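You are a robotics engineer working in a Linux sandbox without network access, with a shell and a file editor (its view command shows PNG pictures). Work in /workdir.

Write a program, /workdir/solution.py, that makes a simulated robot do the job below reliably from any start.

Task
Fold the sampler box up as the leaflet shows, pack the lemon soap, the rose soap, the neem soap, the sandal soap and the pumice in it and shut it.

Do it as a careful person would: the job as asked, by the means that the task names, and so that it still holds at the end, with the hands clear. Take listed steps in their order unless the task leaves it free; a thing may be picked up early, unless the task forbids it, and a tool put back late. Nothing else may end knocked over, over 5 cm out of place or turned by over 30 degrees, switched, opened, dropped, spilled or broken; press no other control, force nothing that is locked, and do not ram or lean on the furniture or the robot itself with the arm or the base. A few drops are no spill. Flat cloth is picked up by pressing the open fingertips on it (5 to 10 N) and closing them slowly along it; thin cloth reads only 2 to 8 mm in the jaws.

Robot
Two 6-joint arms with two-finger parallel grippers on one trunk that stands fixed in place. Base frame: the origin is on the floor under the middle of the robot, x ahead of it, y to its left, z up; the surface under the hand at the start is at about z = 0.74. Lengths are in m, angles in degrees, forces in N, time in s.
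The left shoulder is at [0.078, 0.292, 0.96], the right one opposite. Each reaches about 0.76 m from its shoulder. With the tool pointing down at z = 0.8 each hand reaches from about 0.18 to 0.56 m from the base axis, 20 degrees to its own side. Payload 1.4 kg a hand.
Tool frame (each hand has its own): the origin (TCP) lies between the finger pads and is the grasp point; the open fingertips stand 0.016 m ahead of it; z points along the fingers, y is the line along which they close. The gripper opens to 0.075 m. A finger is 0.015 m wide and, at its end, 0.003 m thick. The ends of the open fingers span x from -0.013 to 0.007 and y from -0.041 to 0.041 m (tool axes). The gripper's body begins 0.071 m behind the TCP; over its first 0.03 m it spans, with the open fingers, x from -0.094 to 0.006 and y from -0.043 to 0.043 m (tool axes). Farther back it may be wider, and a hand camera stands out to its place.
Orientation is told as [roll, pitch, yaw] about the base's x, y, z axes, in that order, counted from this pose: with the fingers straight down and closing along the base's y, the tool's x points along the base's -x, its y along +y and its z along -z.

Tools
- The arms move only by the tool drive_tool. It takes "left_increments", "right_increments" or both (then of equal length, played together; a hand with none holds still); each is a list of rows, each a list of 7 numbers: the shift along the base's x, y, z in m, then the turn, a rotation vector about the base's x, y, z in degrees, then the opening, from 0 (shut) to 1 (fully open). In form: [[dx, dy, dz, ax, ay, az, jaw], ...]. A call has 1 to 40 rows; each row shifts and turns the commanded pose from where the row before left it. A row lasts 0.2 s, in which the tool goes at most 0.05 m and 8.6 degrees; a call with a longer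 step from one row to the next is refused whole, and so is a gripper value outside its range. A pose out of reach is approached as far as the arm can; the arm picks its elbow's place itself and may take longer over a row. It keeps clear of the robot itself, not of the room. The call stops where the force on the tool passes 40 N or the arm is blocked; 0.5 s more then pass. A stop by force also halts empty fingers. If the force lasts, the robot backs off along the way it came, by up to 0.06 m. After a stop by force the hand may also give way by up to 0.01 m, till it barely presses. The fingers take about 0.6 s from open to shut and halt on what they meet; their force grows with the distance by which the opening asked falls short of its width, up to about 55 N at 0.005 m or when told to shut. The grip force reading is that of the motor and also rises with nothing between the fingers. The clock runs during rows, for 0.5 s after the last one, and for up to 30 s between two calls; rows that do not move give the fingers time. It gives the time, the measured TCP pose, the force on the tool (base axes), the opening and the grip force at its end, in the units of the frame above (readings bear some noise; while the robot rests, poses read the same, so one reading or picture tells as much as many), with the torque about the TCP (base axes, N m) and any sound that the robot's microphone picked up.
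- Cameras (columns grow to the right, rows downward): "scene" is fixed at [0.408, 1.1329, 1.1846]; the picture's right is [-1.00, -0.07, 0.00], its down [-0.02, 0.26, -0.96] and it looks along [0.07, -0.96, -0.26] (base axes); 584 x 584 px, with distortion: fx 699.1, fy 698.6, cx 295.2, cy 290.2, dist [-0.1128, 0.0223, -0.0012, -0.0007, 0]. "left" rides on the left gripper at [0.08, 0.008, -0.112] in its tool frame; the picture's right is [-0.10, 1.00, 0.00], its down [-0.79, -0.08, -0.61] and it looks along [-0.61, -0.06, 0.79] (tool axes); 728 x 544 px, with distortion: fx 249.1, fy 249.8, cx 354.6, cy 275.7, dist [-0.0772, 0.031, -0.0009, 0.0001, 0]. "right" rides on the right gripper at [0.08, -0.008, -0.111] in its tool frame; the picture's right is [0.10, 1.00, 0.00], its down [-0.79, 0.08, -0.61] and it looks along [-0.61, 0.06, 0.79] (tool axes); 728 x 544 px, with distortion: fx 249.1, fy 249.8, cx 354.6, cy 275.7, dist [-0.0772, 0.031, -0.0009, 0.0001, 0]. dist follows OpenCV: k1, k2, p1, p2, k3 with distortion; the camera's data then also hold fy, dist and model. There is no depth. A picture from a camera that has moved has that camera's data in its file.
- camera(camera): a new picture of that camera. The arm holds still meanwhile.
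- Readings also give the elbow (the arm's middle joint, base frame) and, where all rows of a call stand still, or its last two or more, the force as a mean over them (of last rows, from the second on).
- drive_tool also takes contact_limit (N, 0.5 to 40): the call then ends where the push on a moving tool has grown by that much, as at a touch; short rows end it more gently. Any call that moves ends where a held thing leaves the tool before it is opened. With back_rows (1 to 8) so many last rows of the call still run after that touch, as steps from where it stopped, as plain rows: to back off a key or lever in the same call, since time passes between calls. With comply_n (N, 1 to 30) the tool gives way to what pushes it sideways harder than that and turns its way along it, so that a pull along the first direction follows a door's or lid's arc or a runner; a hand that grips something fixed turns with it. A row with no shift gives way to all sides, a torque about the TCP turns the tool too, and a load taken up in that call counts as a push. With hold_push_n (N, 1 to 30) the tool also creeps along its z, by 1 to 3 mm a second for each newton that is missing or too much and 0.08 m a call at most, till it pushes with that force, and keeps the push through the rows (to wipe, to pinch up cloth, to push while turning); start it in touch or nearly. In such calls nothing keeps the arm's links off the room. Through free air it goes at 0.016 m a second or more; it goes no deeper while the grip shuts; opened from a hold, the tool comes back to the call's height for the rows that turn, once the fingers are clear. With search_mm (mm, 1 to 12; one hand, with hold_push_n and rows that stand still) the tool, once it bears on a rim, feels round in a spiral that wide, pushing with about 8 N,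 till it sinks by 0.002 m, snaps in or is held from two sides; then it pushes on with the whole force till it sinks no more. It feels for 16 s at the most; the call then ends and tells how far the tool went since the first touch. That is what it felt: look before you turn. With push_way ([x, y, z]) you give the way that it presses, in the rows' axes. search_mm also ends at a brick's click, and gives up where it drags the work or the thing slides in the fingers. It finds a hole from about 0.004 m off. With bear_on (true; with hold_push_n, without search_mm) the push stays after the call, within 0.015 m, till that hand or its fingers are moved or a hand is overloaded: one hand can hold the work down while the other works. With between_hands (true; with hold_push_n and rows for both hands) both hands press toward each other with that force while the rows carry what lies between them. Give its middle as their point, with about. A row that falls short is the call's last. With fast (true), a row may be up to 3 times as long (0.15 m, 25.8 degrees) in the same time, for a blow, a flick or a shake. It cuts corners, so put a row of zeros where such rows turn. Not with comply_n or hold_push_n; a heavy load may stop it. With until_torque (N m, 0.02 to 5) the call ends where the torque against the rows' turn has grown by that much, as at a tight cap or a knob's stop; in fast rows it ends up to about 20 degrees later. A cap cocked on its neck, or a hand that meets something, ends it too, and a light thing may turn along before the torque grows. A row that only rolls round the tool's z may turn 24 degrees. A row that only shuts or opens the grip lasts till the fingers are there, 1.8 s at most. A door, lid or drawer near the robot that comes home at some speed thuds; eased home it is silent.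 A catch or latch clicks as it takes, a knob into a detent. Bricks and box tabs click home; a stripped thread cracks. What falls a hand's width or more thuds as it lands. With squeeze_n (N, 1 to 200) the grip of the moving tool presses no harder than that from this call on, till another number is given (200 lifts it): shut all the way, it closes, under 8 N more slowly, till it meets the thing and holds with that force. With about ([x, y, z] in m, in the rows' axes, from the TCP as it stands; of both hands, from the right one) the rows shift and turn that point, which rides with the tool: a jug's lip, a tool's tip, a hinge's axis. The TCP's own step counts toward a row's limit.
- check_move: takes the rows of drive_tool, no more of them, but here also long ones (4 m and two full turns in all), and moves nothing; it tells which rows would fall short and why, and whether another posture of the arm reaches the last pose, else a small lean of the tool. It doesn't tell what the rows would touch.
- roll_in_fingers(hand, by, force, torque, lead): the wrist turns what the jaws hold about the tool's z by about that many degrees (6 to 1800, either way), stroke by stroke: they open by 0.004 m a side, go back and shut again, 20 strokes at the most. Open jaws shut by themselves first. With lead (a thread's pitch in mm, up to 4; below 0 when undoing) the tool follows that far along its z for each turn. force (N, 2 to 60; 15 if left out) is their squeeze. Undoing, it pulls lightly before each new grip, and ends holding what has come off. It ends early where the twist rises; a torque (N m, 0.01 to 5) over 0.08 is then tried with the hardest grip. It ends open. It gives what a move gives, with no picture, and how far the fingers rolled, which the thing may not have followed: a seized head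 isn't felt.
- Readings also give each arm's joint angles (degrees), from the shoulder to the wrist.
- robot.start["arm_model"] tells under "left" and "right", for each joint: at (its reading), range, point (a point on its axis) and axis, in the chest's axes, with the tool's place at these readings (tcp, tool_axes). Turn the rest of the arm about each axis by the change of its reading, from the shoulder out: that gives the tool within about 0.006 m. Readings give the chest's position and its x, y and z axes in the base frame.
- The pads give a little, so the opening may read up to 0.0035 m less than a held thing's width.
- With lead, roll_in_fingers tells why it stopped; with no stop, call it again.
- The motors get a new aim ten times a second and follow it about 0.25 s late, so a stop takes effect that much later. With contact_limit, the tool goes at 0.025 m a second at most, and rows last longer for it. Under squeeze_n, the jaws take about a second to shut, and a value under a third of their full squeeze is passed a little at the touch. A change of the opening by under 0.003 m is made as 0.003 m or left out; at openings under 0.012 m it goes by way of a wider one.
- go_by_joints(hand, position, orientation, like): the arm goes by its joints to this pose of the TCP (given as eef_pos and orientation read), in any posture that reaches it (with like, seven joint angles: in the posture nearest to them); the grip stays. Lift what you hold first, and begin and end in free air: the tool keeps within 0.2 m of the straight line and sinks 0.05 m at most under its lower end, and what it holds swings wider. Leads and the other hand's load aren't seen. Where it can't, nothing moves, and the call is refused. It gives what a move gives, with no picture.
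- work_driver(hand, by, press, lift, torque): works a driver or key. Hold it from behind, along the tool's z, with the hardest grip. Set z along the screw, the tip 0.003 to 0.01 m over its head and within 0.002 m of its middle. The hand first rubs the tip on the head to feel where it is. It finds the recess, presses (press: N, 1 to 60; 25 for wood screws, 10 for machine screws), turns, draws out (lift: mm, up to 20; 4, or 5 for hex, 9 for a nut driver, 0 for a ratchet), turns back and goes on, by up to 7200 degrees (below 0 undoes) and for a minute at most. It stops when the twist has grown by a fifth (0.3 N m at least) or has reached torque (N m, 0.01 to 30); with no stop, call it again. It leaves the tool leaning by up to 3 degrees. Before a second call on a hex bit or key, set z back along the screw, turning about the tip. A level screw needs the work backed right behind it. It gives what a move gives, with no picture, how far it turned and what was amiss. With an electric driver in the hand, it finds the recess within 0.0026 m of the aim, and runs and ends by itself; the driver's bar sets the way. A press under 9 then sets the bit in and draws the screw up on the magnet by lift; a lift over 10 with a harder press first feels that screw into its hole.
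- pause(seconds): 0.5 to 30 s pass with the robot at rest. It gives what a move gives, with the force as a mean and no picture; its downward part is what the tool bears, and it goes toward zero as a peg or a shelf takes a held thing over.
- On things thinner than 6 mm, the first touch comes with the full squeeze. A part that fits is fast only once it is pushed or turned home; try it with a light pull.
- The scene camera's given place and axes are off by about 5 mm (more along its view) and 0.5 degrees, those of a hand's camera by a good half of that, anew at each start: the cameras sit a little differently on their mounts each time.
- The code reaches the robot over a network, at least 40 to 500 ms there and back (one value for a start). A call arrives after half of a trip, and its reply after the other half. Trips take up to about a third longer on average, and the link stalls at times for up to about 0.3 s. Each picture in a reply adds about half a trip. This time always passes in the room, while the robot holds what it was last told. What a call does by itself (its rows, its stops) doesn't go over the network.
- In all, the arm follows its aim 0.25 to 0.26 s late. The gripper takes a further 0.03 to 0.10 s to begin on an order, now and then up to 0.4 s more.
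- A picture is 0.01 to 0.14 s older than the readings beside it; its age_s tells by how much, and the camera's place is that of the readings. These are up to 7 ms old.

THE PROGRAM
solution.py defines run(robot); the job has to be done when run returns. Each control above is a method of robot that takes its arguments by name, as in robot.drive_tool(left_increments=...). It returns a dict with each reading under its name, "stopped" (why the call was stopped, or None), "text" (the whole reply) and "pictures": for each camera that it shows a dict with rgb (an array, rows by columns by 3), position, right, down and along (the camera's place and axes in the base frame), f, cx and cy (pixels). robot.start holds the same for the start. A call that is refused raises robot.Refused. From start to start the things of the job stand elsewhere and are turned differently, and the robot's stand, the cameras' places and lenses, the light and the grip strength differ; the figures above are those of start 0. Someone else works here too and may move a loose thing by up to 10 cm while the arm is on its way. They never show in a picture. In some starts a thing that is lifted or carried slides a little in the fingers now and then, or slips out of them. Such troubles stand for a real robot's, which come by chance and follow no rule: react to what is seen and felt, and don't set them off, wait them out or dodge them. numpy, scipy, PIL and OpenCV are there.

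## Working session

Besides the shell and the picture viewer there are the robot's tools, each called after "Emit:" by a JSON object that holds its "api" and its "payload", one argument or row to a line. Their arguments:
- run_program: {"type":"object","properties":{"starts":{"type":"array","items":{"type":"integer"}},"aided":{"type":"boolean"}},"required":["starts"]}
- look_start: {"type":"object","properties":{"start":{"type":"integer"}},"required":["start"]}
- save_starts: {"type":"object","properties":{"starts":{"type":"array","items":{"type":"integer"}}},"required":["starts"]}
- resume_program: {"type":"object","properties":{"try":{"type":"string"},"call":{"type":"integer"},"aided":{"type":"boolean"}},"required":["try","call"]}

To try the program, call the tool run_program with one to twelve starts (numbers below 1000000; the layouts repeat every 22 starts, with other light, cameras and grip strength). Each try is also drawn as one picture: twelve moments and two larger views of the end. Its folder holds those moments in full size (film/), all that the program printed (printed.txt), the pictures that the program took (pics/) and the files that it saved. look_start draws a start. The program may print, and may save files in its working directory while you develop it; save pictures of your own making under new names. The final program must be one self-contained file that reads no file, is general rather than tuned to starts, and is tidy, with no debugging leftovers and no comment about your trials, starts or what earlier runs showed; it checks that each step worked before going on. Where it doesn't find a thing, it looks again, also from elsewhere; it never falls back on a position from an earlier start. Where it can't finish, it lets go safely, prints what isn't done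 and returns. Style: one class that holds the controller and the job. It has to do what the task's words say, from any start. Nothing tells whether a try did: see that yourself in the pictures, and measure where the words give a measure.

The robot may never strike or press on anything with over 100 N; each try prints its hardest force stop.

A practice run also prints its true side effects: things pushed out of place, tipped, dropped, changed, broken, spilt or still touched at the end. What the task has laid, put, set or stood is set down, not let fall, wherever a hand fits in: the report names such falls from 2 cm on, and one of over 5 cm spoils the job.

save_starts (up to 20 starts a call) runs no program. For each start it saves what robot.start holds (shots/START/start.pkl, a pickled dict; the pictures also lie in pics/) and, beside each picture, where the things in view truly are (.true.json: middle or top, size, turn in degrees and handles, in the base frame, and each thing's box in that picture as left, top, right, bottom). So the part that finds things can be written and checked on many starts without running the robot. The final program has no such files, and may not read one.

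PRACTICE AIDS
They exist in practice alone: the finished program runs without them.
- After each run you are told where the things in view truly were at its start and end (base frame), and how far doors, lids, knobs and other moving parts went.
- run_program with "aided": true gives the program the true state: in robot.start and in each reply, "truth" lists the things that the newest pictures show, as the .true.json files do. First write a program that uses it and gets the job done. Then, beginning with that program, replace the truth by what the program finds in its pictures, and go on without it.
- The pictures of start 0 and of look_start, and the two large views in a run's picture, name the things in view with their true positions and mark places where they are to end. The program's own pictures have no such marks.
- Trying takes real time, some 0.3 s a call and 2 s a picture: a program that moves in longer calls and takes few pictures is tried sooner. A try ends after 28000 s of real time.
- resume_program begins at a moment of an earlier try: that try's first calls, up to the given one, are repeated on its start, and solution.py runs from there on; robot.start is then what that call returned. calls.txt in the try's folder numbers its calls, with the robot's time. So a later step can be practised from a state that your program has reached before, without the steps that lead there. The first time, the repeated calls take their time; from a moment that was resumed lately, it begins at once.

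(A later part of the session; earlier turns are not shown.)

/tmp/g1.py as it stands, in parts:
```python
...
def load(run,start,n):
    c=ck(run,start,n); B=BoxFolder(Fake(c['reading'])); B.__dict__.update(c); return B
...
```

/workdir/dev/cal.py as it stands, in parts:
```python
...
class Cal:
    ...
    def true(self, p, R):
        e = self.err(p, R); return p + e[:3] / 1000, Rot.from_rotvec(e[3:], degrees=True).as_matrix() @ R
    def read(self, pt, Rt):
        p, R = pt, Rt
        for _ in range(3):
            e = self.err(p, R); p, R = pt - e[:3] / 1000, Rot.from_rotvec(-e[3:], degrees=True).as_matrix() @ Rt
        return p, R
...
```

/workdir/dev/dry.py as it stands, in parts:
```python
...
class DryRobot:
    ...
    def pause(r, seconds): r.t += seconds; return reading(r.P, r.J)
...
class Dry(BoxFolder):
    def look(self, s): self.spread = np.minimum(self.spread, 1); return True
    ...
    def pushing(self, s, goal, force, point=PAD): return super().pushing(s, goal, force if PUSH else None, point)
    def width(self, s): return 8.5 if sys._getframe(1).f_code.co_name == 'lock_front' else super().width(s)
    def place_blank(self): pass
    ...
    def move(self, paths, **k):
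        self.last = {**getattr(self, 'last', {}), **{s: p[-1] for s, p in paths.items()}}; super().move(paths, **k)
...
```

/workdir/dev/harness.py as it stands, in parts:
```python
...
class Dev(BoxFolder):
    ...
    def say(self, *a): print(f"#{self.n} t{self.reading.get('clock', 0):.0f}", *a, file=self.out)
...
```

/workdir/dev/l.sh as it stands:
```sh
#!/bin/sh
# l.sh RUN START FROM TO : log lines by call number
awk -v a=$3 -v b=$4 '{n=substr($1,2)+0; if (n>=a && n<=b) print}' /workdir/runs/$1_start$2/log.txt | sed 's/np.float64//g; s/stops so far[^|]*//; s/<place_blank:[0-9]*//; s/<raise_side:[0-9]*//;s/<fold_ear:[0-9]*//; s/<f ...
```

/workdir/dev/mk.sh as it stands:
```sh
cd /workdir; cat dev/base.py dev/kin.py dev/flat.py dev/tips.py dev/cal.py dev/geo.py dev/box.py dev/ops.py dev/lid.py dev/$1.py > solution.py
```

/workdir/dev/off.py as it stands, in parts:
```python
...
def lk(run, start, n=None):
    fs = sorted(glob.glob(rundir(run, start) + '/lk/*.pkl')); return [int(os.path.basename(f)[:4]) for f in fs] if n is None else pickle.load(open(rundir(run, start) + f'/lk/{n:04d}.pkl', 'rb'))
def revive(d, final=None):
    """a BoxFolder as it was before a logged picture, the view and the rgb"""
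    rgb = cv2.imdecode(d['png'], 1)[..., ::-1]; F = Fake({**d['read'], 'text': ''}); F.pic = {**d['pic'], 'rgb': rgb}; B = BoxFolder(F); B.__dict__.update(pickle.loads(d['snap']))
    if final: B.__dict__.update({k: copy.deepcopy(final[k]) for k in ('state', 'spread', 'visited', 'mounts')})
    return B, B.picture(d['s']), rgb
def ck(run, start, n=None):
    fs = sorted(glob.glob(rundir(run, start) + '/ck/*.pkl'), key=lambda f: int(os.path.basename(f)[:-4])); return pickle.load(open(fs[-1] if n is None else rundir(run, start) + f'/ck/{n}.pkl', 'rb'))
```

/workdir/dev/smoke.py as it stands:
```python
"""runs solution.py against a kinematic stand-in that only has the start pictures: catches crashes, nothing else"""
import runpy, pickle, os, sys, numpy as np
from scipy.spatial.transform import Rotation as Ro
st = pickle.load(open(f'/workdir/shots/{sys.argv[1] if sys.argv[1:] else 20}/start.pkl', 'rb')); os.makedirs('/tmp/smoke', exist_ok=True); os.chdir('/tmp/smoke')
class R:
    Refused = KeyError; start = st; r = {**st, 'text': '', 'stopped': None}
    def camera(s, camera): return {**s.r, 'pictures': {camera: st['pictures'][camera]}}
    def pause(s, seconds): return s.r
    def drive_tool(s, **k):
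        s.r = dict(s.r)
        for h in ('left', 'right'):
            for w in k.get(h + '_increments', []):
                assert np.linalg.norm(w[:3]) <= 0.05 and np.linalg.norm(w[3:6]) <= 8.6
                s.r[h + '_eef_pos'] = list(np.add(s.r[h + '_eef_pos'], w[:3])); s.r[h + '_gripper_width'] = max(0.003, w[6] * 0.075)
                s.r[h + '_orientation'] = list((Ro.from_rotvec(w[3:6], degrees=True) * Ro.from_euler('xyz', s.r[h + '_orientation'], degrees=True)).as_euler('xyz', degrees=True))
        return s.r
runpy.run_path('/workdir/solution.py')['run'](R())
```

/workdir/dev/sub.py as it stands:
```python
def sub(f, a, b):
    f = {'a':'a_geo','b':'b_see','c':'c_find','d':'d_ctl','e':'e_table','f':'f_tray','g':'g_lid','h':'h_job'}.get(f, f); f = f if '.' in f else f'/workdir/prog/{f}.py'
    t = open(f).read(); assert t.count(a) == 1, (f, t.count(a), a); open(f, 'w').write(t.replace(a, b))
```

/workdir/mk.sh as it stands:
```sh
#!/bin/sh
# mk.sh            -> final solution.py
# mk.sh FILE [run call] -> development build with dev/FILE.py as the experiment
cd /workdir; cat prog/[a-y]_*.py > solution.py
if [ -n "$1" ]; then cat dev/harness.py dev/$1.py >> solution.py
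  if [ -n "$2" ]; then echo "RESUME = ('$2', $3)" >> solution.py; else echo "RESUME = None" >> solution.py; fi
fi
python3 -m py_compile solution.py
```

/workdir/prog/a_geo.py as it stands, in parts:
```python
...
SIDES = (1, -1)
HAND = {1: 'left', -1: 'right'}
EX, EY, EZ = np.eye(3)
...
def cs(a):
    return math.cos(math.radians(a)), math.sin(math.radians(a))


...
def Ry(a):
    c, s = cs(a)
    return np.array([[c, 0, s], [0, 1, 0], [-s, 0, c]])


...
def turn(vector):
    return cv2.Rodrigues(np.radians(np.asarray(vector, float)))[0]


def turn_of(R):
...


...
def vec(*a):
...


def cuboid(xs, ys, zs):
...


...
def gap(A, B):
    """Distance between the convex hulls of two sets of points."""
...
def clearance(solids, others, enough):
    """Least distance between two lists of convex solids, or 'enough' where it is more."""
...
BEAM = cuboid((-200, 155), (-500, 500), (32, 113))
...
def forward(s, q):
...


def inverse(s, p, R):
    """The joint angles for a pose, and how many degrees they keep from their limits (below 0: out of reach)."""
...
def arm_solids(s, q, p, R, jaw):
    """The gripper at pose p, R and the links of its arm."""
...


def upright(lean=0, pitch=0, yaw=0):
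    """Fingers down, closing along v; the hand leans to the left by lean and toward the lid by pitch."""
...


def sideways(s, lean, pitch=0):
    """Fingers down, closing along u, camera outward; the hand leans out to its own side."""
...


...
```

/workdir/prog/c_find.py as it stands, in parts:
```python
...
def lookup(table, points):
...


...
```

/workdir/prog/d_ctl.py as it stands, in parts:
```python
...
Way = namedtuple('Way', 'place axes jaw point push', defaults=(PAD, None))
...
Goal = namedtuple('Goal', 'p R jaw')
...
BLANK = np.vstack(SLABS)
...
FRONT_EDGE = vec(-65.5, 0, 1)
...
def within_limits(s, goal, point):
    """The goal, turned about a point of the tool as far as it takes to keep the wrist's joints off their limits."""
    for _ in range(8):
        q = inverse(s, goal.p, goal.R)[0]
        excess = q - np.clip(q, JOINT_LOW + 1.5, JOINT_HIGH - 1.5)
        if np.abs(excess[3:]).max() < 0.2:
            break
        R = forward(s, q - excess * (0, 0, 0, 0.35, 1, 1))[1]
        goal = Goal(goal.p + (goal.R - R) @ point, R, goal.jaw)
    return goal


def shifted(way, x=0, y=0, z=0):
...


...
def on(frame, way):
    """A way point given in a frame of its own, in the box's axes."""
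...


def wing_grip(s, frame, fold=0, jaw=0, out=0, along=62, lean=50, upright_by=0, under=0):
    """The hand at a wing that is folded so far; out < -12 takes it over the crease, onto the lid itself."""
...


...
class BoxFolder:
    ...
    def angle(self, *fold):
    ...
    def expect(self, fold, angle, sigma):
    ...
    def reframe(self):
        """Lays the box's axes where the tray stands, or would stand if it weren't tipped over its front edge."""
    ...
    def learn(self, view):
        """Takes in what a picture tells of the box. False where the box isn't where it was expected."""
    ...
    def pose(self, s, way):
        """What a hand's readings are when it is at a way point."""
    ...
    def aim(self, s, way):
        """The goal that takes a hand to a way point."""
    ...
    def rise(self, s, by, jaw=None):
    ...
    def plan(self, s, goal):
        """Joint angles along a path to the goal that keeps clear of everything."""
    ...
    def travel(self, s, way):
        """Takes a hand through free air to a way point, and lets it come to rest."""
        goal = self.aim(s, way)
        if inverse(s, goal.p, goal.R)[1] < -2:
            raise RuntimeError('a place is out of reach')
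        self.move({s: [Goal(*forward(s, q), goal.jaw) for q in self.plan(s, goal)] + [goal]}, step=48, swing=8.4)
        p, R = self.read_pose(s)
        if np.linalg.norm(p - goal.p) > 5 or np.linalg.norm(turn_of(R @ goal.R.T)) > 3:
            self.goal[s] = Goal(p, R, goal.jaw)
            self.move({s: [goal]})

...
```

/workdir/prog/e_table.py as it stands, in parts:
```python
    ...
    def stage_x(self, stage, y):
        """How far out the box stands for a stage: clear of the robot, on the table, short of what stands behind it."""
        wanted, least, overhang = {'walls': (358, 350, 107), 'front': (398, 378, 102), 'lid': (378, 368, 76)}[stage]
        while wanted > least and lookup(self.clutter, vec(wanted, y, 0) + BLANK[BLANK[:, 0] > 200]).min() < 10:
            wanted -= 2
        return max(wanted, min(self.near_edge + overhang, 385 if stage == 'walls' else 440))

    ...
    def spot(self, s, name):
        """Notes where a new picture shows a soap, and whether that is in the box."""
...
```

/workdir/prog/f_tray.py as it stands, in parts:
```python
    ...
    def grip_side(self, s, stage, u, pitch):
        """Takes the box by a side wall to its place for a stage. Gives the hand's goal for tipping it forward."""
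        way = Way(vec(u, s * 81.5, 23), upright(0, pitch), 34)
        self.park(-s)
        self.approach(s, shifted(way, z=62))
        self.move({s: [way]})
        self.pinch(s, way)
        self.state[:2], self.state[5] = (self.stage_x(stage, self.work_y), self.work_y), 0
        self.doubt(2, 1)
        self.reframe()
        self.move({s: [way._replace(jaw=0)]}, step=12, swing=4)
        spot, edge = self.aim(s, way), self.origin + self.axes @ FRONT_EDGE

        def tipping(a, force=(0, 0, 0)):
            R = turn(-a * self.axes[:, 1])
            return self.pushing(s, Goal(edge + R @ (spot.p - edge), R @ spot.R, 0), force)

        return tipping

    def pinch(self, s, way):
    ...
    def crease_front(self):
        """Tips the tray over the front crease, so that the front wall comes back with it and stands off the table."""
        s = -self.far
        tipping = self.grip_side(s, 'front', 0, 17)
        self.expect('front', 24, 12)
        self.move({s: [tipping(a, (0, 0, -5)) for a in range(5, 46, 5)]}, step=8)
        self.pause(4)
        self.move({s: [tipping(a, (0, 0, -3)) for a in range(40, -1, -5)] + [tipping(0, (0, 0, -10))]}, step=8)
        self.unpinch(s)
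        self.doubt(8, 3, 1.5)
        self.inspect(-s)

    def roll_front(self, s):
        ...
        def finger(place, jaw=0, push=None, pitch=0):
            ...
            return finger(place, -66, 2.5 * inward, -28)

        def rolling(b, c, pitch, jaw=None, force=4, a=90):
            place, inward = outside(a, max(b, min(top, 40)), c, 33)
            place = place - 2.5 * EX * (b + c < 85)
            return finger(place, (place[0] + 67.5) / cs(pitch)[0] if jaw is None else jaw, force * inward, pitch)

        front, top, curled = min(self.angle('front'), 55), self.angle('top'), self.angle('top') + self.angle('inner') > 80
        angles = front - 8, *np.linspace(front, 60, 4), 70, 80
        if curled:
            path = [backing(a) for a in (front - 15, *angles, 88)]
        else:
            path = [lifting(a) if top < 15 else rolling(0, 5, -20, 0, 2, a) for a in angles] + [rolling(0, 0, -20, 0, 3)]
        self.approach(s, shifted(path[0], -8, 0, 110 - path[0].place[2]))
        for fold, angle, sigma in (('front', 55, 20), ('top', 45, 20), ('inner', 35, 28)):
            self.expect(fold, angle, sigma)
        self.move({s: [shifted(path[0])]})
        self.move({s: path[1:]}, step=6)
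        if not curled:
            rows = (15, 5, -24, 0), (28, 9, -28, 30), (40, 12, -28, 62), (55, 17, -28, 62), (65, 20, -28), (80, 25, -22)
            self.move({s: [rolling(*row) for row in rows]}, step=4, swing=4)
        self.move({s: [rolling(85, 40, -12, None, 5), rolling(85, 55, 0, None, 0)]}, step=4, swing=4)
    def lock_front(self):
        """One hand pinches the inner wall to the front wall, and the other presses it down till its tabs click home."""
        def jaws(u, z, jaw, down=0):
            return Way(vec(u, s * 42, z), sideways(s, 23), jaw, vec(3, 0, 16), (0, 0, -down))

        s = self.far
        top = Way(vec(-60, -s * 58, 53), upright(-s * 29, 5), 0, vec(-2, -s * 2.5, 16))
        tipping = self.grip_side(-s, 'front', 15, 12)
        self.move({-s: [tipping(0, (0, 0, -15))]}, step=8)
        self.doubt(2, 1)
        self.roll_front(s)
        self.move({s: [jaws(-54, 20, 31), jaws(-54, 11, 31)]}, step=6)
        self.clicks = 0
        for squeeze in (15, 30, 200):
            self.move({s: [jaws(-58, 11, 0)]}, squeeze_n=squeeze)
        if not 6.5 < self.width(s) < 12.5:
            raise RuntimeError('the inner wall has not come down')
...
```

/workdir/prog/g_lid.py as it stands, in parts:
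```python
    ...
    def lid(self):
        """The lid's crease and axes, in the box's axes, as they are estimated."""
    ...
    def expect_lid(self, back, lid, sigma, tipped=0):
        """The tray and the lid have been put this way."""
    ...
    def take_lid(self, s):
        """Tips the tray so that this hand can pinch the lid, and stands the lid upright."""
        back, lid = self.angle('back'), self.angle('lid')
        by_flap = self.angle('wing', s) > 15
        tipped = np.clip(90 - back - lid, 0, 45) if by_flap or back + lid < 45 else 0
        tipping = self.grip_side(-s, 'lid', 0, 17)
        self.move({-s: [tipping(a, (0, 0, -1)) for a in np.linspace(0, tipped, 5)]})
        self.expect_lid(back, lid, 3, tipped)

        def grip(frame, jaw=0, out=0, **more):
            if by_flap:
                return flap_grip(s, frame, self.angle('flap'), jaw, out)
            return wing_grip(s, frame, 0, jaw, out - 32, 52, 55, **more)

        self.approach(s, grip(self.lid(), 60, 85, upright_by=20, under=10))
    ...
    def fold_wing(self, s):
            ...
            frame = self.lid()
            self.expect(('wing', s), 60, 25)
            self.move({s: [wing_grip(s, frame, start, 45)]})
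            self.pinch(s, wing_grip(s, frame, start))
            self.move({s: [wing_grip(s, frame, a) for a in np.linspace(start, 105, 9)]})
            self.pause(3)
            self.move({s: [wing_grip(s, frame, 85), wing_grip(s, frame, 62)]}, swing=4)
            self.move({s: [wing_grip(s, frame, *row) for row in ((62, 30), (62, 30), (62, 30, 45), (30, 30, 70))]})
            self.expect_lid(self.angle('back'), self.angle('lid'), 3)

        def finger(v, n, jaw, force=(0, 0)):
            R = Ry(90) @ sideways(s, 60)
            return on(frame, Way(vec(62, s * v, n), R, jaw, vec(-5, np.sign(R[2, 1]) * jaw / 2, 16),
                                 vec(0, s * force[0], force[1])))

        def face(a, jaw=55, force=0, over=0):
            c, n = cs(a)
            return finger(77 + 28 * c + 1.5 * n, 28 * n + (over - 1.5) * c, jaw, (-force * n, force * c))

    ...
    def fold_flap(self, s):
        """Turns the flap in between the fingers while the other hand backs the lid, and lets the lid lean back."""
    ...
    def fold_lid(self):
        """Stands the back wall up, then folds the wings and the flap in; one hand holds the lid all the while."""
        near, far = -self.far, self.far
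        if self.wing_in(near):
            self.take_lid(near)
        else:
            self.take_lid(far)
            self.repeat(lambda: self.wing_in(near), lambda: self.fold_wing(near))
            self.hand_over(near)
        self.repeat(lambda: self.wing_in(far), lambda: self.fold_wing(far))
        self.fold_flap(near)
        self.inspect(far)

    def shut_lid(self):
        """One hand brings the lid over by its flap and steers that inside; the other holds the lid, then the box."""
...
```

View /workdir/v/a.png

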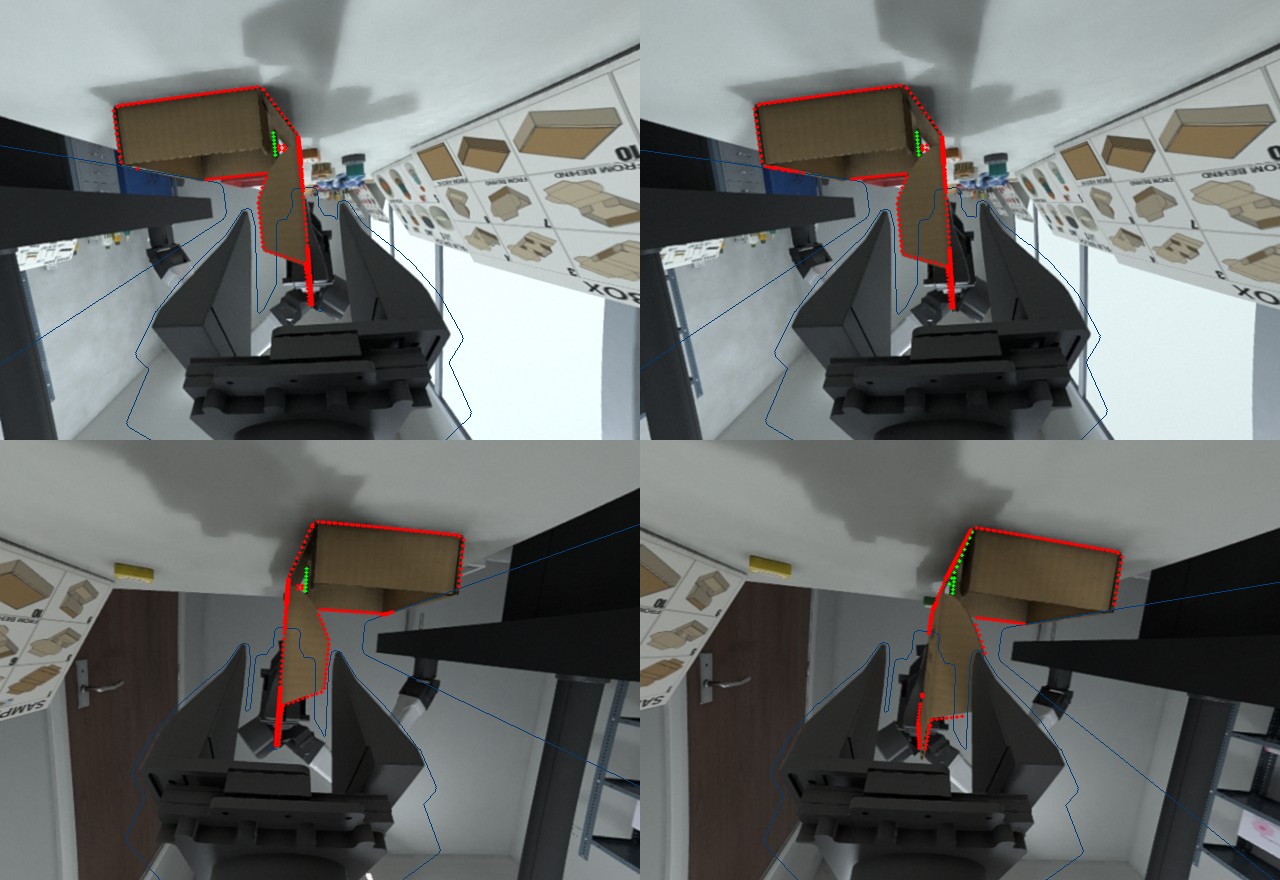

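```bash
cd /workdir
cat > /tmp/b2.py <<'E'
exec(open('/workdir/dev/off.py').read())
d=lk(88,14,236); B,v,rgb=revive(d); B.learn(v); B.reframe(); s=1
print(B.state[:6])
for ub in (20,28,35):
  for lean in (55,62):
    way=wing_grip(s,B.lid(),0,60,-32,52,lean,upright_by=ub,under=10)
    g=B.pose(s,way); q,m=inverse(s,g.p,g.R); h=B.aim(s,way); q2,m2=inverse(s,h.p,h.R)
    print(ub,lean,g.p,q,round(m,1),'|',q2,round(m2,1),np.linalg.norm(turn_of(h.R@g.R.T)).round(1))
print(B.goal[1].p, inverse(1,*B.goal[1][:2]))
E
python3 /tmp/b2.py; grep '^#237 ' runs/088_start14/log.txt | cut -c1-500
```

```text
[357.7 -94.4  45.8   0.4 -41.9   0.5]
20 55 [493.2 -18.2 162.2] [ 22.2  76.1  13.8  82.3  28.7 -45. ] -29.9 | [ 22.2  76.1  13.8  82.3  28.7 -45. ] -29.9 0.0
20 62 [492.7 -16.6 161.5] [ 20.9  61.7  45.5  56.7  23.6 -38.4] 16.7 | [ 20.9  61.7  45.5  56.7  23.6 -38.4] 16.7 0.0
28 55 [492.7 -18.4 162.7] [ 22.9  61.1  41.6  62.2  31.9 -45.1] 12.8 | [ 22.9  61.1  41.6  62.2  31.9 -45.1] 12.8 0.0
28 62 [491.7 -16.8 161.6] [ 21.5  53.9  59.1  44.3  26.6 -39.4] 24.6 | [ 21.5  53.9  59.1  44.3  26.6 -39.4] 24.6 0.0
35 55 [491.7 -18.5 163. ] [ 23.7  52.8  56.3  49.7  34.9 -45.5] 27.5 | [ 23.7  52.8  56.3  49.7  34.9 -45.5] 27.5 0.0
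35 62 [490.7 -16.9 161.6] [ 22.2  48.5  68.6  34.9  29.4 -40.7] 27.4 | [ 22.2  48.5  68.6  34.9  29.4 -40.7] 27.4 0.0
[489.2  64.  173.4] (array([ 13.9,  61.2,  39.3,  82.3,  29.4, -62.4]), np.float64(5.682893020871106))
#237 t502 take_lid:15<fold_lid:6 l@115,78,147 w59.9 F-1,1,0 [362,-91,2 t42] !left hand out of reach, approached as far as the arm can: row 3 (row 3: joint 4 at its end (1 is at the shoulder); short by 0.019 m and 1.0 degrees)
#237 t502 TROUBLE RuntimeError('a hand could not reach its place')
```

```bash
cd /workdir && cat > dev/x7.py <<'E'
def experiment(D):
    import re
    out = []
    D.origin = vec(400, 0, 0); D.state[0] = 900
    for s in SIDES: D.move({s: [Goal(vec(300, s * 380, 200), upright(), 0)]})
    for s in (1, -1):
        for name, R in (('side', sideways(s, 23)), ('side+10', sideways(s, 23, 10)), ('up', upright()), ('side45', sideways(s, 45, -12))):
            for y in (-120, -60, -20, 20, 60, 120) if s == 1 else (-20, 60):
                for z in (30, 80, 130, 200):
                    g = D.goal[s]; a = vec(330, s * y, z)
                    rows = [np.r_[(a - g.p) / 1000, turn_of(R @ g.R.T), 0].tolist(), [-0.2, 0, 0, 0, 0, 0, 0]]
                    t = D.robot.check_move(**{HAND[s] + '_increments': rows})['text']
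                    out.append((s, name, R, a, t)); D.say(s, name, y, z, t[:200].replace('\n', ' '))
    pickle.dump(out, open('probe.pkl', 'wb'))
E
sh mk.sh x7
```

```text
(no output)
```

Emit:
{"api": "run_program", "payload": {
  "starts": [11]
}}

```text
start 11: the program ran to its end; ended at 27 s after 130 calls; force stops 0; side effects: none; picture: runs/089_start11/film.png
truly, at the start (base frame, m): sampler box middle [0.367, -0.115, 0.741], turned 95.0 degrees; lemon soap middle [0.282, 0.071, 0.749], turned -44.0 degrees; sampler box inside top [0.366, -0.115, 0.743], turned 95.0 degrees; rose soap middle [0.293, -0.31, 0.749], turned 9.0 degrees; neem soap middle [0.266, 0.172, 0.749], turned 139.0 degrees; sandal soap middle [0.22, -0.306, 0.749], turned 170.0 degrees; pumice middle [0.379, 0.141, 0.749], turned -151.0 degrees; sampler box right back ear middle [0.269, -0.017, 0.741], turned to 0.0 degrees (shut 90.0, open 0.0); sampler box right side middle [0.358, -0.009, 0.741], turned to -0.0 degrees (shut 90.0, open 0.0); sampler box right lid wing middle [0.183, -0.036, 0.741], turned to 0.0 degrees (shut 90.0, open 0.0); sampler box left back ear middle [0.288, -0.228, 0.741], turned to 0.0 degrees (shut 90.0, open 0.0); sampler box back wall middle [0.278, -0.123, 0.741], turned to -0.0 degrees (shut 90.0, open 0.0); sampler box left side middle [0.377, -0.221, 0.741], turned to -0.0 degrees (shut 90.0, open 0.0); sampler box left lid wing middle [0.2, -0.226, 0.741], turned to 0.0 degrees (shut 90.0, open 0.0); sampler box right front ear middle [0.448, -0.001, 0.741], turned to -0.0 degrees (shut 90.0, open 0.0); sampler box lid middle [0.195, -0.131, 0.741], turned to -0.0 degrees (shut 90.0, open 0.0)
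truly, at the end (base frame, m): sampler box middle [0.367, -0.115, 0.741], turned 95.0 degrees; lemon soap middle [0.282, 0.071, 0.749], turned -44.0 degrees; sampler box inside top [0.366, -0.115, 0.743], turned 95.0 degrees; rose soap middle [0.293, -0.31, 0.749], turned 9.0 degrees; neem soap middle [0.266, 0.172, 0.749], turned 139.0 degrees; sandal soap middle [0.22, -0.306, 0.749], turned 170.0 degrees; pumice middle [0.379, 0.141, 0.749], turned -151.0 degrees; red tray middle [0.302, -0.53, 0.754], turned -90.0 degrees; sampler box left back ear middle [0.288, -0.228, 0.741], turned to 0.0 degrees (shut 90.0, open 0.0); bristle head middle [0.465, -0.475, 0.758], turned -90.0 degrees; sampler box left side middle [0.377, -0.221, 0.741], turned to -0.0 degrees (shut 90.0, open 0.0); sampler box left lid wing middle [0.2, -0.226, 0.741], turned to 0.0 degrees (shut 90.0, open 0.0); drain grid middle [0.535, -0.395, 0.748], turned -90.0 degrees; sampler box left front ear middle [0.467, -0.212, 0.741], turned to -0.0 degrees (shut 90.0, open 0.0); drip dish middle [0.475, -0.58, 0.756], turned -90.0 degrees; sampler box back wall middle [0.278, -0.123, 0.741], turned to -0.0 degrees (shut 90.0, open 0.0)
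truly, parts that move: sampler box right back ear turns from 90 (shut) to 0 (open) degrees: 0 at the start, 0 to 0 on the way, 0 at the end; sampler box right side turns from 90 (shut) to 0 (open) degrees: -0 at the start, -0 to -0 on the way, -0 at the end; sampler box right lid wing turns from 90 (shut) to 0 (open) degrees: 0 at the start, 0 to 0 on the way, 0 at the end; sampler box left back ear turns from 90 (shut) to 0 (open) degrees: 0 at the start, 0 to 0 on the way, 0 at the end; sampler box back wall turns from 90 (shut) to 0 (open) degrees: -0 at the start, -0 to -0 on the way, -0 at the end; sampler box left side turns from 90 (shut) to 0 (open) degrees: -0 at the start, -0 to -0 on the way, -0 at the end; sampler box left lid wing turns from 90 (shut) to 0 (open) degrees: 0 at the start, 0 to 0 on the way, 0 at the end; sampler box right front ear turns from 90 (shut) to 0 (open) degrees: -0 at the start, -0 to -0 on the way, -0 at the end
```

```bash
cd /workdir && head -5 runs/089_start11/log.txt; cat > /tmp/b3.py <<'E'
exec(open('/workdir/dev/off.py').read())
import re
PARTS = ['f'] * 10 + ['body', 'motor', 'boom', 'cam', 'J5', 'link', 'fore']
out=pickle.load(open('/workdir/runs/089_start11/probe.pkl','rb')); D=[]
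for s,name,R,a,t in out:
    m=re.search(r'row 2: ([^;]*); short by ([\d.]+) m',t)
    if 'row 1' in t or not m: continue
    p=a-(200-1000*float(m.group(2)))*EX; q,mg=inverse(s,p,R); A=arm_solids(s,q,p,R,0)
    b=clearance(A,[BEAM],300)
    if 'body' in m.group(1): D.append((s,name,p,A,b))
print(len(D))
from scipy.optimize import least_squares
def post(x): return cuboid((-200,x[0]),(-x[1],x[1]),(100,900))
E=[d for d in D if d[4]>14]
for x in ((100,30),(110,40),(90,30),(100,50),(120,40),(80,40),(60,30)):
    g=np.array([clearance(d[3],[post(x)],300) for d in E]); print(x,len(E),np.percentile(g,[0,10,50,90,100]))
for d in E[::2]: print(d[0],d[1],d[2],round(d[4]),min((round(gap(a,post((90,30)))),n) for a,n in zip(d[3],PARTS)))
print(np.percentile([d[4] for d in D if d[4]<=14],[0,10,50,90,100]))
E
python3 /tmp/b3.py
```

```text
#1 t3  l@-99,381,185 w0.0 F-1,1,-1  
#2 t5  r@-98,-380,185 w0.0 F-1,0,0  
#2 t5 1 side -120 30 left hand would fall short: row 2 (row 2: the arm would meet the robot's body; short by 0.072 m and 0.0 degrees; no clear posture reaches the last pose from here)
#2 t5 1 side -120 80 left hand would fall short: row 2 (row 2: the arm would meet the robot's body; short by 0.053 m and 0.0 degrees; no clear posture reaches the last pose from here)
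#2 t5 1 side -120 130 left hand would fall short: row 2 (row 2: the arm would meet the robot's body; short by 0.037 m and 0.0 degrees; no clear posture reaches the last pose from here)
95Traceback (most recent call last):
  File "/tmp/b3.py", line 16, in <module>
    g=np.array([clearance(d[3],[post(x)],300) for d in E]); print(x,len(E),np.percentile(g,[0,10,50,90,100]))
                                                                           ~~~~~~~~~~~~~^^^^^^^^^^^^^^^^^^^^
    return _quantile_unchecked(
        a, q, axis, out, overwrite_input, method, keepdims, weights)
    return _ureduce(a,
                    func=_quantile_ureduce_func,
    ...<5 lines>...
                    overwrite_input=overwrite_input,
                    method=method)
    r = func(a, **kwargs)
    result = _quantile(arr,
                       quantiles=q,
    ...<2 lines>...
                       out=out,
                       weights=wgt)
    slices_having_nans = np.isnan(arr[-1, ...])
                                  ~~~^^^^^^^^^
IndexError: index -1 is out of bounds for axis 0 with size 0
```

```bash
cd /workdir && sed 's/left hand would fall short: //; s/right hand would fall short: //; s/the arm would meet the //; s/; no clear.*//; s/#2 t5 //; s/row 2 (row 2: //; s/ degrees//; s/short by//' runs/089_start11/log.txt | cut -c1-60 | sed -n '3,50p;99,114p' | paste - - - - | cut -c1-220
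```

```text
1 side -120 30 robot's body;  0.072 m and 0.0	1 side -120 80 robot's body;  0.053 m and 0.0	1 side -120 130 robot's body;  0.037 m and 0.0	1 side -120 200 every row is in reach
1 side -60 30 robot's body;  0.072 m and 0.0	1 side -60 80 robot's body;  0.053 m and 0.0	1 side -60 130 robot's body;  0.037 m and 0.0	1 side -60 200 every row is in reach
1 side -20 30 robot's body;  0.072 m and 0.0	1 side -20 80 robot's body;  0.053 m and 0.0	1 side -20 130 robot's body;  0.037 m and 0.0	1 side -20 200 every row is in reach
1 side 20 30 robot's body;  0.072 m and 0.0	1 side 20 80 robot's body;  0.053 m and 0.0	1 side 20 130 robot's body;  0.037 m and 0.0	1 side 20 200 every row is in reach
1 side 60 30 robot's body;  0.072 m and 0.0	1 side 60 80 robot's body;  0.053 m and 0.0	1 side 60 130 robot's body;  0.037 m and 0.0	1 side 60 200 every row is in reach
1 side 120 30 robot's body;  0.072 m and 0.0	1 side 120 80 robot's body;  0.053 m and 0.0	1 side 120 130 robot's body;  0.037 m and 0.0	1 side 120 200 every row is in reach
1 side+10 -120 30 robot's body;  0.061 m and 0.0	1 side+10 -120 80 robot's body;  0.047 m and 0.0	1 side+10 -120 130 robot's body;  0.039 m and 0.0	1 side+10 -120 200 every row is in reach
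1 side+10 -60 30 robot's body;  0.061 m and 0.0	1 side+10 -60 80 robot's body;  0.047 m and 0.0	1 side+10 -60 130 robot's body;  0.039 m and 0.0	1 side+10 -60 200 every row is in reach
1 side+10 -20 30 robot's body;  0.061 m and 0.0	1 side+10 -20 80 robot's body;  0.047 m and 0.0	1 side+10 -20 130 robot's body;  0.039 m and 0.0	1 side+10 -20 200 every row is in reach
1 side+10 20 30 robot's body;  0.061 m and 0.0	1 side+10 20 80 robot's body;  0.047 m and 0.0	1 side+10 20 130 robot's body;  0.039 m and 0.0	1 side+10 20 200 every row is in reach
1 side+10 60 30 robot's body;  0.061 m and 0.0	1 side+10 60 80 robot's body;  0.047 m and 0.0	1 side+10 60 130 robot's body;  0.039 m and 0.0	1 side+10 60 200 every row is in reach
1 side+10 120 30 robot's body;  0.061 m and 0.0	1 side+10 120 80 robot's body;  0.047 m and 0.0	1 side+10 120 130 robot's body;  0.039 m and 0.0	1 side+10 120 200 every row is in reach
-1 side -20 30 robot's body;  0.072 m and 0.0	-1 side -20 80 robot's body;  0.053 m and 0.0	-1 side -20 130 robot's body;  0.037 m and 0.0	-1 side -20 200 every row is in reach
-1 side 60 30 robot's body;  0.072 m and 0.0	-1 side 60 80 robot's body;  0.053 m and 0.0	-1 side 60 130 robot's body;  0.037 m and 0.0	-1 side 60 200 every row is in reach
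-1 side+10 -20 30 robot's body;  0.059 m and 0.0	-1 side+10 -20 80 robot's body;  0.046 m and 0.0	-1 side+10 -20 130 robot's body;  0.039 m and 0.0	-1 side+10 -20 200 every row is in reach
-1 side+10 60 30 robot's body;  0.059 m and 0.0	-1 side+10 60 80 robot's body;  0.046 m and 0.0	-1 side+10 60 130 robot's body;  0.039 m and 0.0	-1 side+10 60 200 every row is in reach
```

```bash
cd /workdir && cat > /tmp/b4.py <<'E'
exec(open('/workdir/dev/off.py').read())
PARTS = ['f'] * 10 + ['body', 'motor', 'boom', 'cam', 'J5', 'link', 'fore']
d=lk(88,11,295); B,v,rgb=revive(d); B.learn(v); B.reframe(); s=1; B.packed={}
print(B.origin, B.state[5:9], B.goal[1].p)
front=B.angle('front'); a=front-8
ways=[vec(-cs(t)[0],0,cs(t)[1]) for t in (a,a,a,a-90)]; place=vec(-64.5,42,1.5)+vec(49.1,6.6,45.8,1.5)@ways-(4.7,0,13); print(place)
g=B.aim(s,Way(vec(place[0]-8,42,110),sideways(s,23),0,vec(3,0,16))); print(g.p)
for i,q in enumerate(B.plan(s,g)):
    p,R=forward(s,q); print(i+1,p,q,round(clearance(arm_solids(s,q,p,R,0),[BEAM],99)),round(clearance(arm_solids(s,q,p,R,75),[BEAM],99)))
E
python3 /tmp/b4.py; grep -h '^#300 ' runs/088_start11/log.txt | cut -c1-400;  grep -h 'other arm\|other hand' runs/*/log.txt | cut -c1-300 | tail -3
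```

```text
[378.6 -54.8   0. ] [-0.  21.3  0.7  1.1] [280.  235.8 150. ]
[-168.3   42.    10.4]
[196.2 -25.1 130.4]
1 [285.2 211.7 147.7] [ 14.1  -3.2 128.6  48.9  67.1 -57.2] 99 94
2 [287.8 185.4 145.4] [ 20.6  -1.4 127.4  46.2  68.9 -52.8] 99 95
3 [287.1 157.2 143.1] [ 27.1   0.4 126.1  43.6  70.8 -48.4] 99 94
4 [282.8 127.4 140.9] [ 33.6   2.2 124.9  40.9  72.6 -43.9] 99 89
5 [274.4  96.5 138.7] [ 40.1   4.  123.6  38.3  74.5 -39.5] 99 80
6 [261.8  65.2 136.6] [ 46.6   5.7 122.4  35.6  76.3 -35.1] 99 67
7 [244.6  34.1 134.5] [ 53.1   7.5 121.2  32.9  78.2 -30.7] 86 50
8 [222.7   3.7 132.4] [ 59.6   9.3 119.9  30.3  80.  -26.3] 65 28
9 [196.2 -25.1 130.4] [ 66.1  11.1 118.7  27.6  81.9 -21.8] 38 2
#300 t624 approach:2<roll_front:29 l@-168,52,112 w0.0 F0,-0,1 [376,-63,-1] F22 fl89 bl90 sr91 fr88 br91 !left hand out of reach, approached as far as the arm can: row 9 (row 9: the arm would meet the robot's body; short by 0.018 m and 1.0 degrees)
#300 t624 TROUBLE RuntimeError('a hand could not reach its place')
#99 r -61,-42,90 at -154.4,-43.9,87.3 F-0,0,-0  right hand out of reach, approached as far as the arm can: row 1 (row 1: the arm would meet the other arm; short by 0.028 m and 1.0 degrees) B[359, -80, 788] -91 t46 BW=-1 FW=46 LBE=57 LFE=93 LS=90 RFE=90 RS=88 WT=1
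right hand out of reach, approached as far as the arm can: row 6 (row 6: the arm would meet the other arm; short by 0.005 m and 0.0 degrees)
left hand out of reach, approached as far as the arm can: row 3 (row 3: the arm would meet the other arm; short by 0.021 m and 0.0 degrees)
```

```bash
cd /workdir && cat > /tmp/b5.py <<'E'
exec(open('/workdir/dev/off.py').read())
for run,st in ((88,11),(86,5),(88,3),(88,13),(88,14)):
    d=ck(run,st); y=d['work_y']
    print(st,y,[round(float(lookup(d['clutter'],vec(x,y,0)+BLANK[BLANK[:,0]>200]).min())) for x in (358,368,378,388,398,408)], d['state'][:2], np.array(d['tb']['centre'][:2])*1000)
E
python3 /tmp/b5.py; ls shots/11; python3 -c "
import json,glob
for f in glob.glob('/workdir/shots/11/pics/*scene.true.json')+glob.glob('/workdir/shots/11/*scene*.true.json'):
    j=json.load(open(f)); L=j if isinstance(j,list) else j.get('things',j)
    print([t['name'] for t in L if 'sampler' not in t['name']])
"
```

```text
11 -55.0 [26, 18, 8, 0, 8, 0] [377.5 -54.4] [376. -63.]
5 -35.0 [28, 20, 8, 0, 0, 0] [345.6 -38.6] [350. -40.]
3 -55.0 [154, 146, 134, 126, 114, 106] [299.6 -73.5] [305. -67.]
13 45.0 [77, 69, 57, 49, 37, 29] [385.2  49.1] [389.  58.]
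14 -95.0 [111, 105, 95, 90, 82, 78] [ 352.6 -110.2] [ 354. -107.]
pics
start.pkl
['lemon soap', 'rose soap', 'neem soap', 'sandal soap', 'pumice']
```

```bash
cd /workdir && python3 - <<'E'
exec(open('dev/sub.py').read())
sub('f','''        spot, edge = self.aim(s, way), self.origin + self.axes @ FRONT_EDGE

        def tipping(a, force=(0, 0, 0)):
            R = turn(-a * self.axes[:, 1])
            return self.pushing(s, Goal(edge + R @ (spot.p - edge), R @ spot.R, 0), force)

        return tipping
''','''        return lambda a, down: on((FRONT_EDGE - Ry(-a) @ FRONT_EDGE, Ry(-a)), way)._replace(jaw=0, push=-down * EZ)
''')
sub('f',"Gives the hand's goal for tipping it forward.","Gives the hand's way for tipping it forward.")
sub('f',"tipping(a, (0, 0, -5)) for","tipping(a, 5) for")
sub('f',"[tipping(a, (0, 0, -3)) for a in range(40, -1, -5)] + [tipping(0, (0, 0, -10))]","[tipping(a, 3) for a in range(40, -1, -5)] + [tipping(0, 10)]")
sub('f',"tipping(0, (0, 0, -15))","tipping(0, 15)")
sub('g',"tipping(a, (0, 0, -1))","tipping(a, 3)")
sub('f',"angles = front - 8, *np","angles = front - 7, *np")
sub('f',"shifted(path[0], -8, 0, 110","shifted(path[0], -4, 0, 110")
sub('e',"'front': (398, 378, 102)","'front': (398, 384, 102)")
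sub('d','''        if np.abs(excess[3:]).max() < 0.2:''','''        excess[3] += np.sign(q[3]) * np.clip(33 - q[2], 0, 6)
        if np.abs(excess[3:]).max() < 0.2:''')
sub('d',"as far as it takes to keep the wrist's joints off their limits.","as far as it takes to keep the wrist within reach and range.")
sub('d','''            raise RuntimeError('a place is out of reach')
''','''            raise RuntimeError('a place is out of reach')
        if goal.jaw < self.goal[s].jaw - 10:
            self.rise(s, 0, goal.jaw)
''')
sub('g','''        self.pause(4)
        self.move({s: [finger(48, 14, 19)''','''        self.pause(4)
        pressed = 4 < self.width(s) < 11
        self.move({s: [finger(48, 14, 19)''')
sub('g','''        self.expect_lid(self.angle('back'), self.angle('lid'), 3)
        self.look(s)
''','''        self.expect(('wing', s), *((101, 3) if pressed else (60, 20)))
        self.expect_lid(self.angle('back'), self.angle('lid'), 3)
        self.look(s)
''')
sub('g','''        self.fold_flap(near)
''','''        self.fold_flap(near)
        for s in SIDES:
            self.expect(('wing', s), 100, 7)
''')
E
python3 /tmp/b2.py | head -3; W=170 X='park\|inspect:4\|hold' dev/l.sh 088 3 228 240; grep -h 'fold_ear' runs/088_start13/log.txt | sed -n 33,52p | cut -c1-150
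```

```text
[357.7 -94.4  45.8   0.4 -41.9   0.5]
20 55 [493.2 -18.2 162.2] [ 22.2  76.1  13.8  82.3  28.7 -45. ] -29.9 | [ 22.2  66.4  32.9  68.7  28.7 -45. ] 4.1 4.2
20 62 [492.7 -16.6 161.5] [ 20.9  61.7  45.5  56.7  23.6 -38.4] 16.7 | [ 20.9  61.7  45.5  56.7  23.6 -38.4] 16.7 0.0
#228 lock_front:14 l@-55,34,14 w16.2 F-1,-1,4 [403,-52,-1] F90 T74 I96 sl90 fl90 sr90 fr90 br86 
#229 lock_front:14 l@-58,35,14 w8.4 F-3,-1,2 [404,-52,-1] F90 T69 I111 sl90 fl90 sr90 fr90 br86 
#230 lock_front:17 l@-60,35,12 w8.4 F-1,1,10 [404,-52,-1] F90 T69 I111 sl90 fl90 sr90 fr90 br86 
#231 unpinch:3<lock_front:20 r@38,-79,70 w32.1 F-1,-0,0 [404,-52,-1] F90 T70 I111 sl90 fl90 bl91 sr92 fr90 br79 
#232 approach:2<lock_front:22 r@-56,-85,104 w0.0 F1,1,-0 [404,-52,-1] F90 T70 I111 sl90 fl90 bl91 sr92 fr90 
#233 approach:4<lock_front:22 LOOK right ok 124/124 s3 0.1s [404,-52,-1 e-3,-5,+0.2] F90 T70 I111 sl90 fl90 bl91 sr92 fr90 br79(89)
#234 lock_front:23 r@-59,-56,61 w0.0 F-1,-1,-0 [404,-52,-1] F90 T70 I111 sl90 fl90 bl91 sr92 fr90 br79 
#235 lock_front:26 r@-58,-58,54 w0.0 F0,-2,14 [404,-52,-1] F90 T70 I110 sl90 fl90 bl91 sr92 fr90 br79 
#236 lock_front:27 l@-62,35,13 w8.4 F-1,-1,6 [404,-52,-1] F90 T70 I110 sl90 fl90 bl91 sr92 fr90 br79 
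#237 lock_front:26 r@-58,-58,53 w0.0 F1,-3,21 [404,-52,-1] F90 T70 I110 sl90 fl90 bl91 sr92 fr90 br79 
#238 lock_front:27 l@-62,35,12 w9.2 F-1,-0,3 [404,-52,-1] F90 T81 I99 sl90 fl90 bl91 sr92 fr90 br79 !heard: click, click
#239 lock_front:33 l@-58,35,13 w8.4 F-2,2,1 r@-55,-95,121 w0.0 F-0,1,-0 [407,-50,-1] 
#240 lock_front:34 l@-58,37,89 w29.4 F0,-0,-1 [408,-51,-1] 
#130 t337 approach:2<fold_ear:20 l@-81,123,73 w0.0 F-1,1,0 [363,54,0] sl90 fl-29 bl91 sr90 br90 
#131 t337 approach:4<fold_ear:20 LOOK left ok 158/173 s5 0.1s [363,54,0 e-6,-7,-0.3] sl90 fl-29 bl91 sr90 fr-22~ br90
#132 t340 fold_ear:23 l@-80,114,35 w0.0 F-1,0,1 [363,54,0] sl90 fl-29 br90 
#133 t346 fold_ear:24 l@-75,68,36 w47.8 F-3,-3,4 [367,61,-3] sl92 fl73 br90 
#134 t348 fold_ear:25 l@-60,66,37 w29.0 F-5,-1,5 [371,66,-5] sl92 fl88 br90 
#135 t349 fold_ear:27 l@-55,69,37 w14.5 F-2,-4,12 [371,67,-6] sl92 fl98 br90 
#136 t356 fold_ear:28 [371,67,-6] sl92 fl99 br90 
#137 t358 fold_ear:29 l@-65,54,34 w49.5 F-0,-1,3 [371,67,-6] sl92 fl82 br90 
#138 t360 fold_ear:30 l@-66,57,78 w49.5 F-0,-1,-1 [371,67,-6] sl91 fl59 br90 
#139 t362 unhold:2<fold_ear:31 r@141,-53,5 w0.0 F-3,-1,1 [371,67,-6] sl91 fl59 br90 
#140 t364 unhold:3<fold_ear:31 r@139,-106,84 w0.0 F-0,-0,-0 [371,67,-6] sl91 fl59 fr-22 br90 
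#142 t370 inspect:4<fold_ear:32 l@-2,30,110 w74.5 F0,0,0 [371,67,-6] sl91 fl59 bl91 sr90 fr-22 br90 
#143 t370 inspect:5<fold_ear:32 LOOK left ok 296/320 s18 0.2s [371,67,-6 e-6,-9,+0.2] sl91 fl59 bl91 sr90 fr-22 br90
#150 t384 place_blank:12<fold_ear:17 LOOK left ok 236/254 s8 0.1s [364,58,-1 e-5,-8,+0.2] sl91 fl59 bl91 sr90 fr-22~ br90
#154 t395 hold_down:5<fold_ear:18 r@139,-57,5 w0.0 F-1,0,0 [364,58,-1] sl91 bl91 sr90 br90 
#155 t397 hold_down:11<fold_ear:18 r@136,-56,1 w0.0 F1,-1,22 [364,58,-1] sl91 bl91 sr90 br90 
#156 t402 approach:2<fold_ear:20 l@-116,80,72 w0.0 F1,-1,-1 [364,58,-1] fl59 br90 
#157 t402 approach:4<fold_ear:20 LOOK left ok 102/103 s2 0.1s [364,58,-1 e-4,-7,+0.2] sl91~ fl59 bl91~ sr90~ fr-22~ br90
#158 t404 fold_ear:23 l@-116,71,35 w0.0 F-1,1,0 [364,58,-1] sl91 fl59 br90 
#159 t408 fold_ear:24 l@-57,69,32 w48.5 F-1,-0,1 [365,59,-1] sl92 fl113 br90 
```

```bash
cd /workdir && python3 - <<'E'
exec(open('dev/sub.py').read())
sub('f',"self.grip_side(-s, 'front', 15, 12)","self.grip_side(-s, 'front', 11, 12)")
E
for a in 384,-60,0 378,-95,0,lid; do python3 dev/dry.py $a; done; sh mk.sh x2 && python3 dev/smoke.py 3 2>&1 | tail -1
```

```text
['384', '-60', '0'] robot 485 s, cpu 3 s
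  raise_side         arms 20@25:f/f
  fold_ear           arms 41@30:J5/cam  tilt -2@24l
  lock_front         arms 38@11:body/body
  roll_front         beam 18@32l  arms 38@37:body/body
  take_lid           box 0@24tr
  fold_lid           ERR 0@a fold does not stay
  shut_lid           arms 22@53:f/body
['378', '-95', '0', 'lid'] robot 99 s, cpu 0 s
  take_lid           box 0@24tr
  fold_lid           ERR 0@a fold does not stay
Not done: I could not fold the left side up, nor what comes after that.
```

```bash
cd /workdir && python3 - <<'E'
exec(open('dev/sub.py').read())
sub('dev/dry.py',"co_name == 'lock_front' else","co_name in ('lock_front', 'fold_wing') else")
E
for a in 378,-95,0,lid 378,75,0,lid; do python3 dev/dry.py $a; done
```

```text
['378', '-95', '0', 'lid'] robot 126 s, cpu 1 s
  take_lid           box 0@24tr
  fold_wing          arms 34@9:J5/body
['378', '75', '0', 'lid'] robot 126 s, cpu 1 s
  take_lid           box 0@24tl
  fold_wing          arms 33@9:body/J5
```

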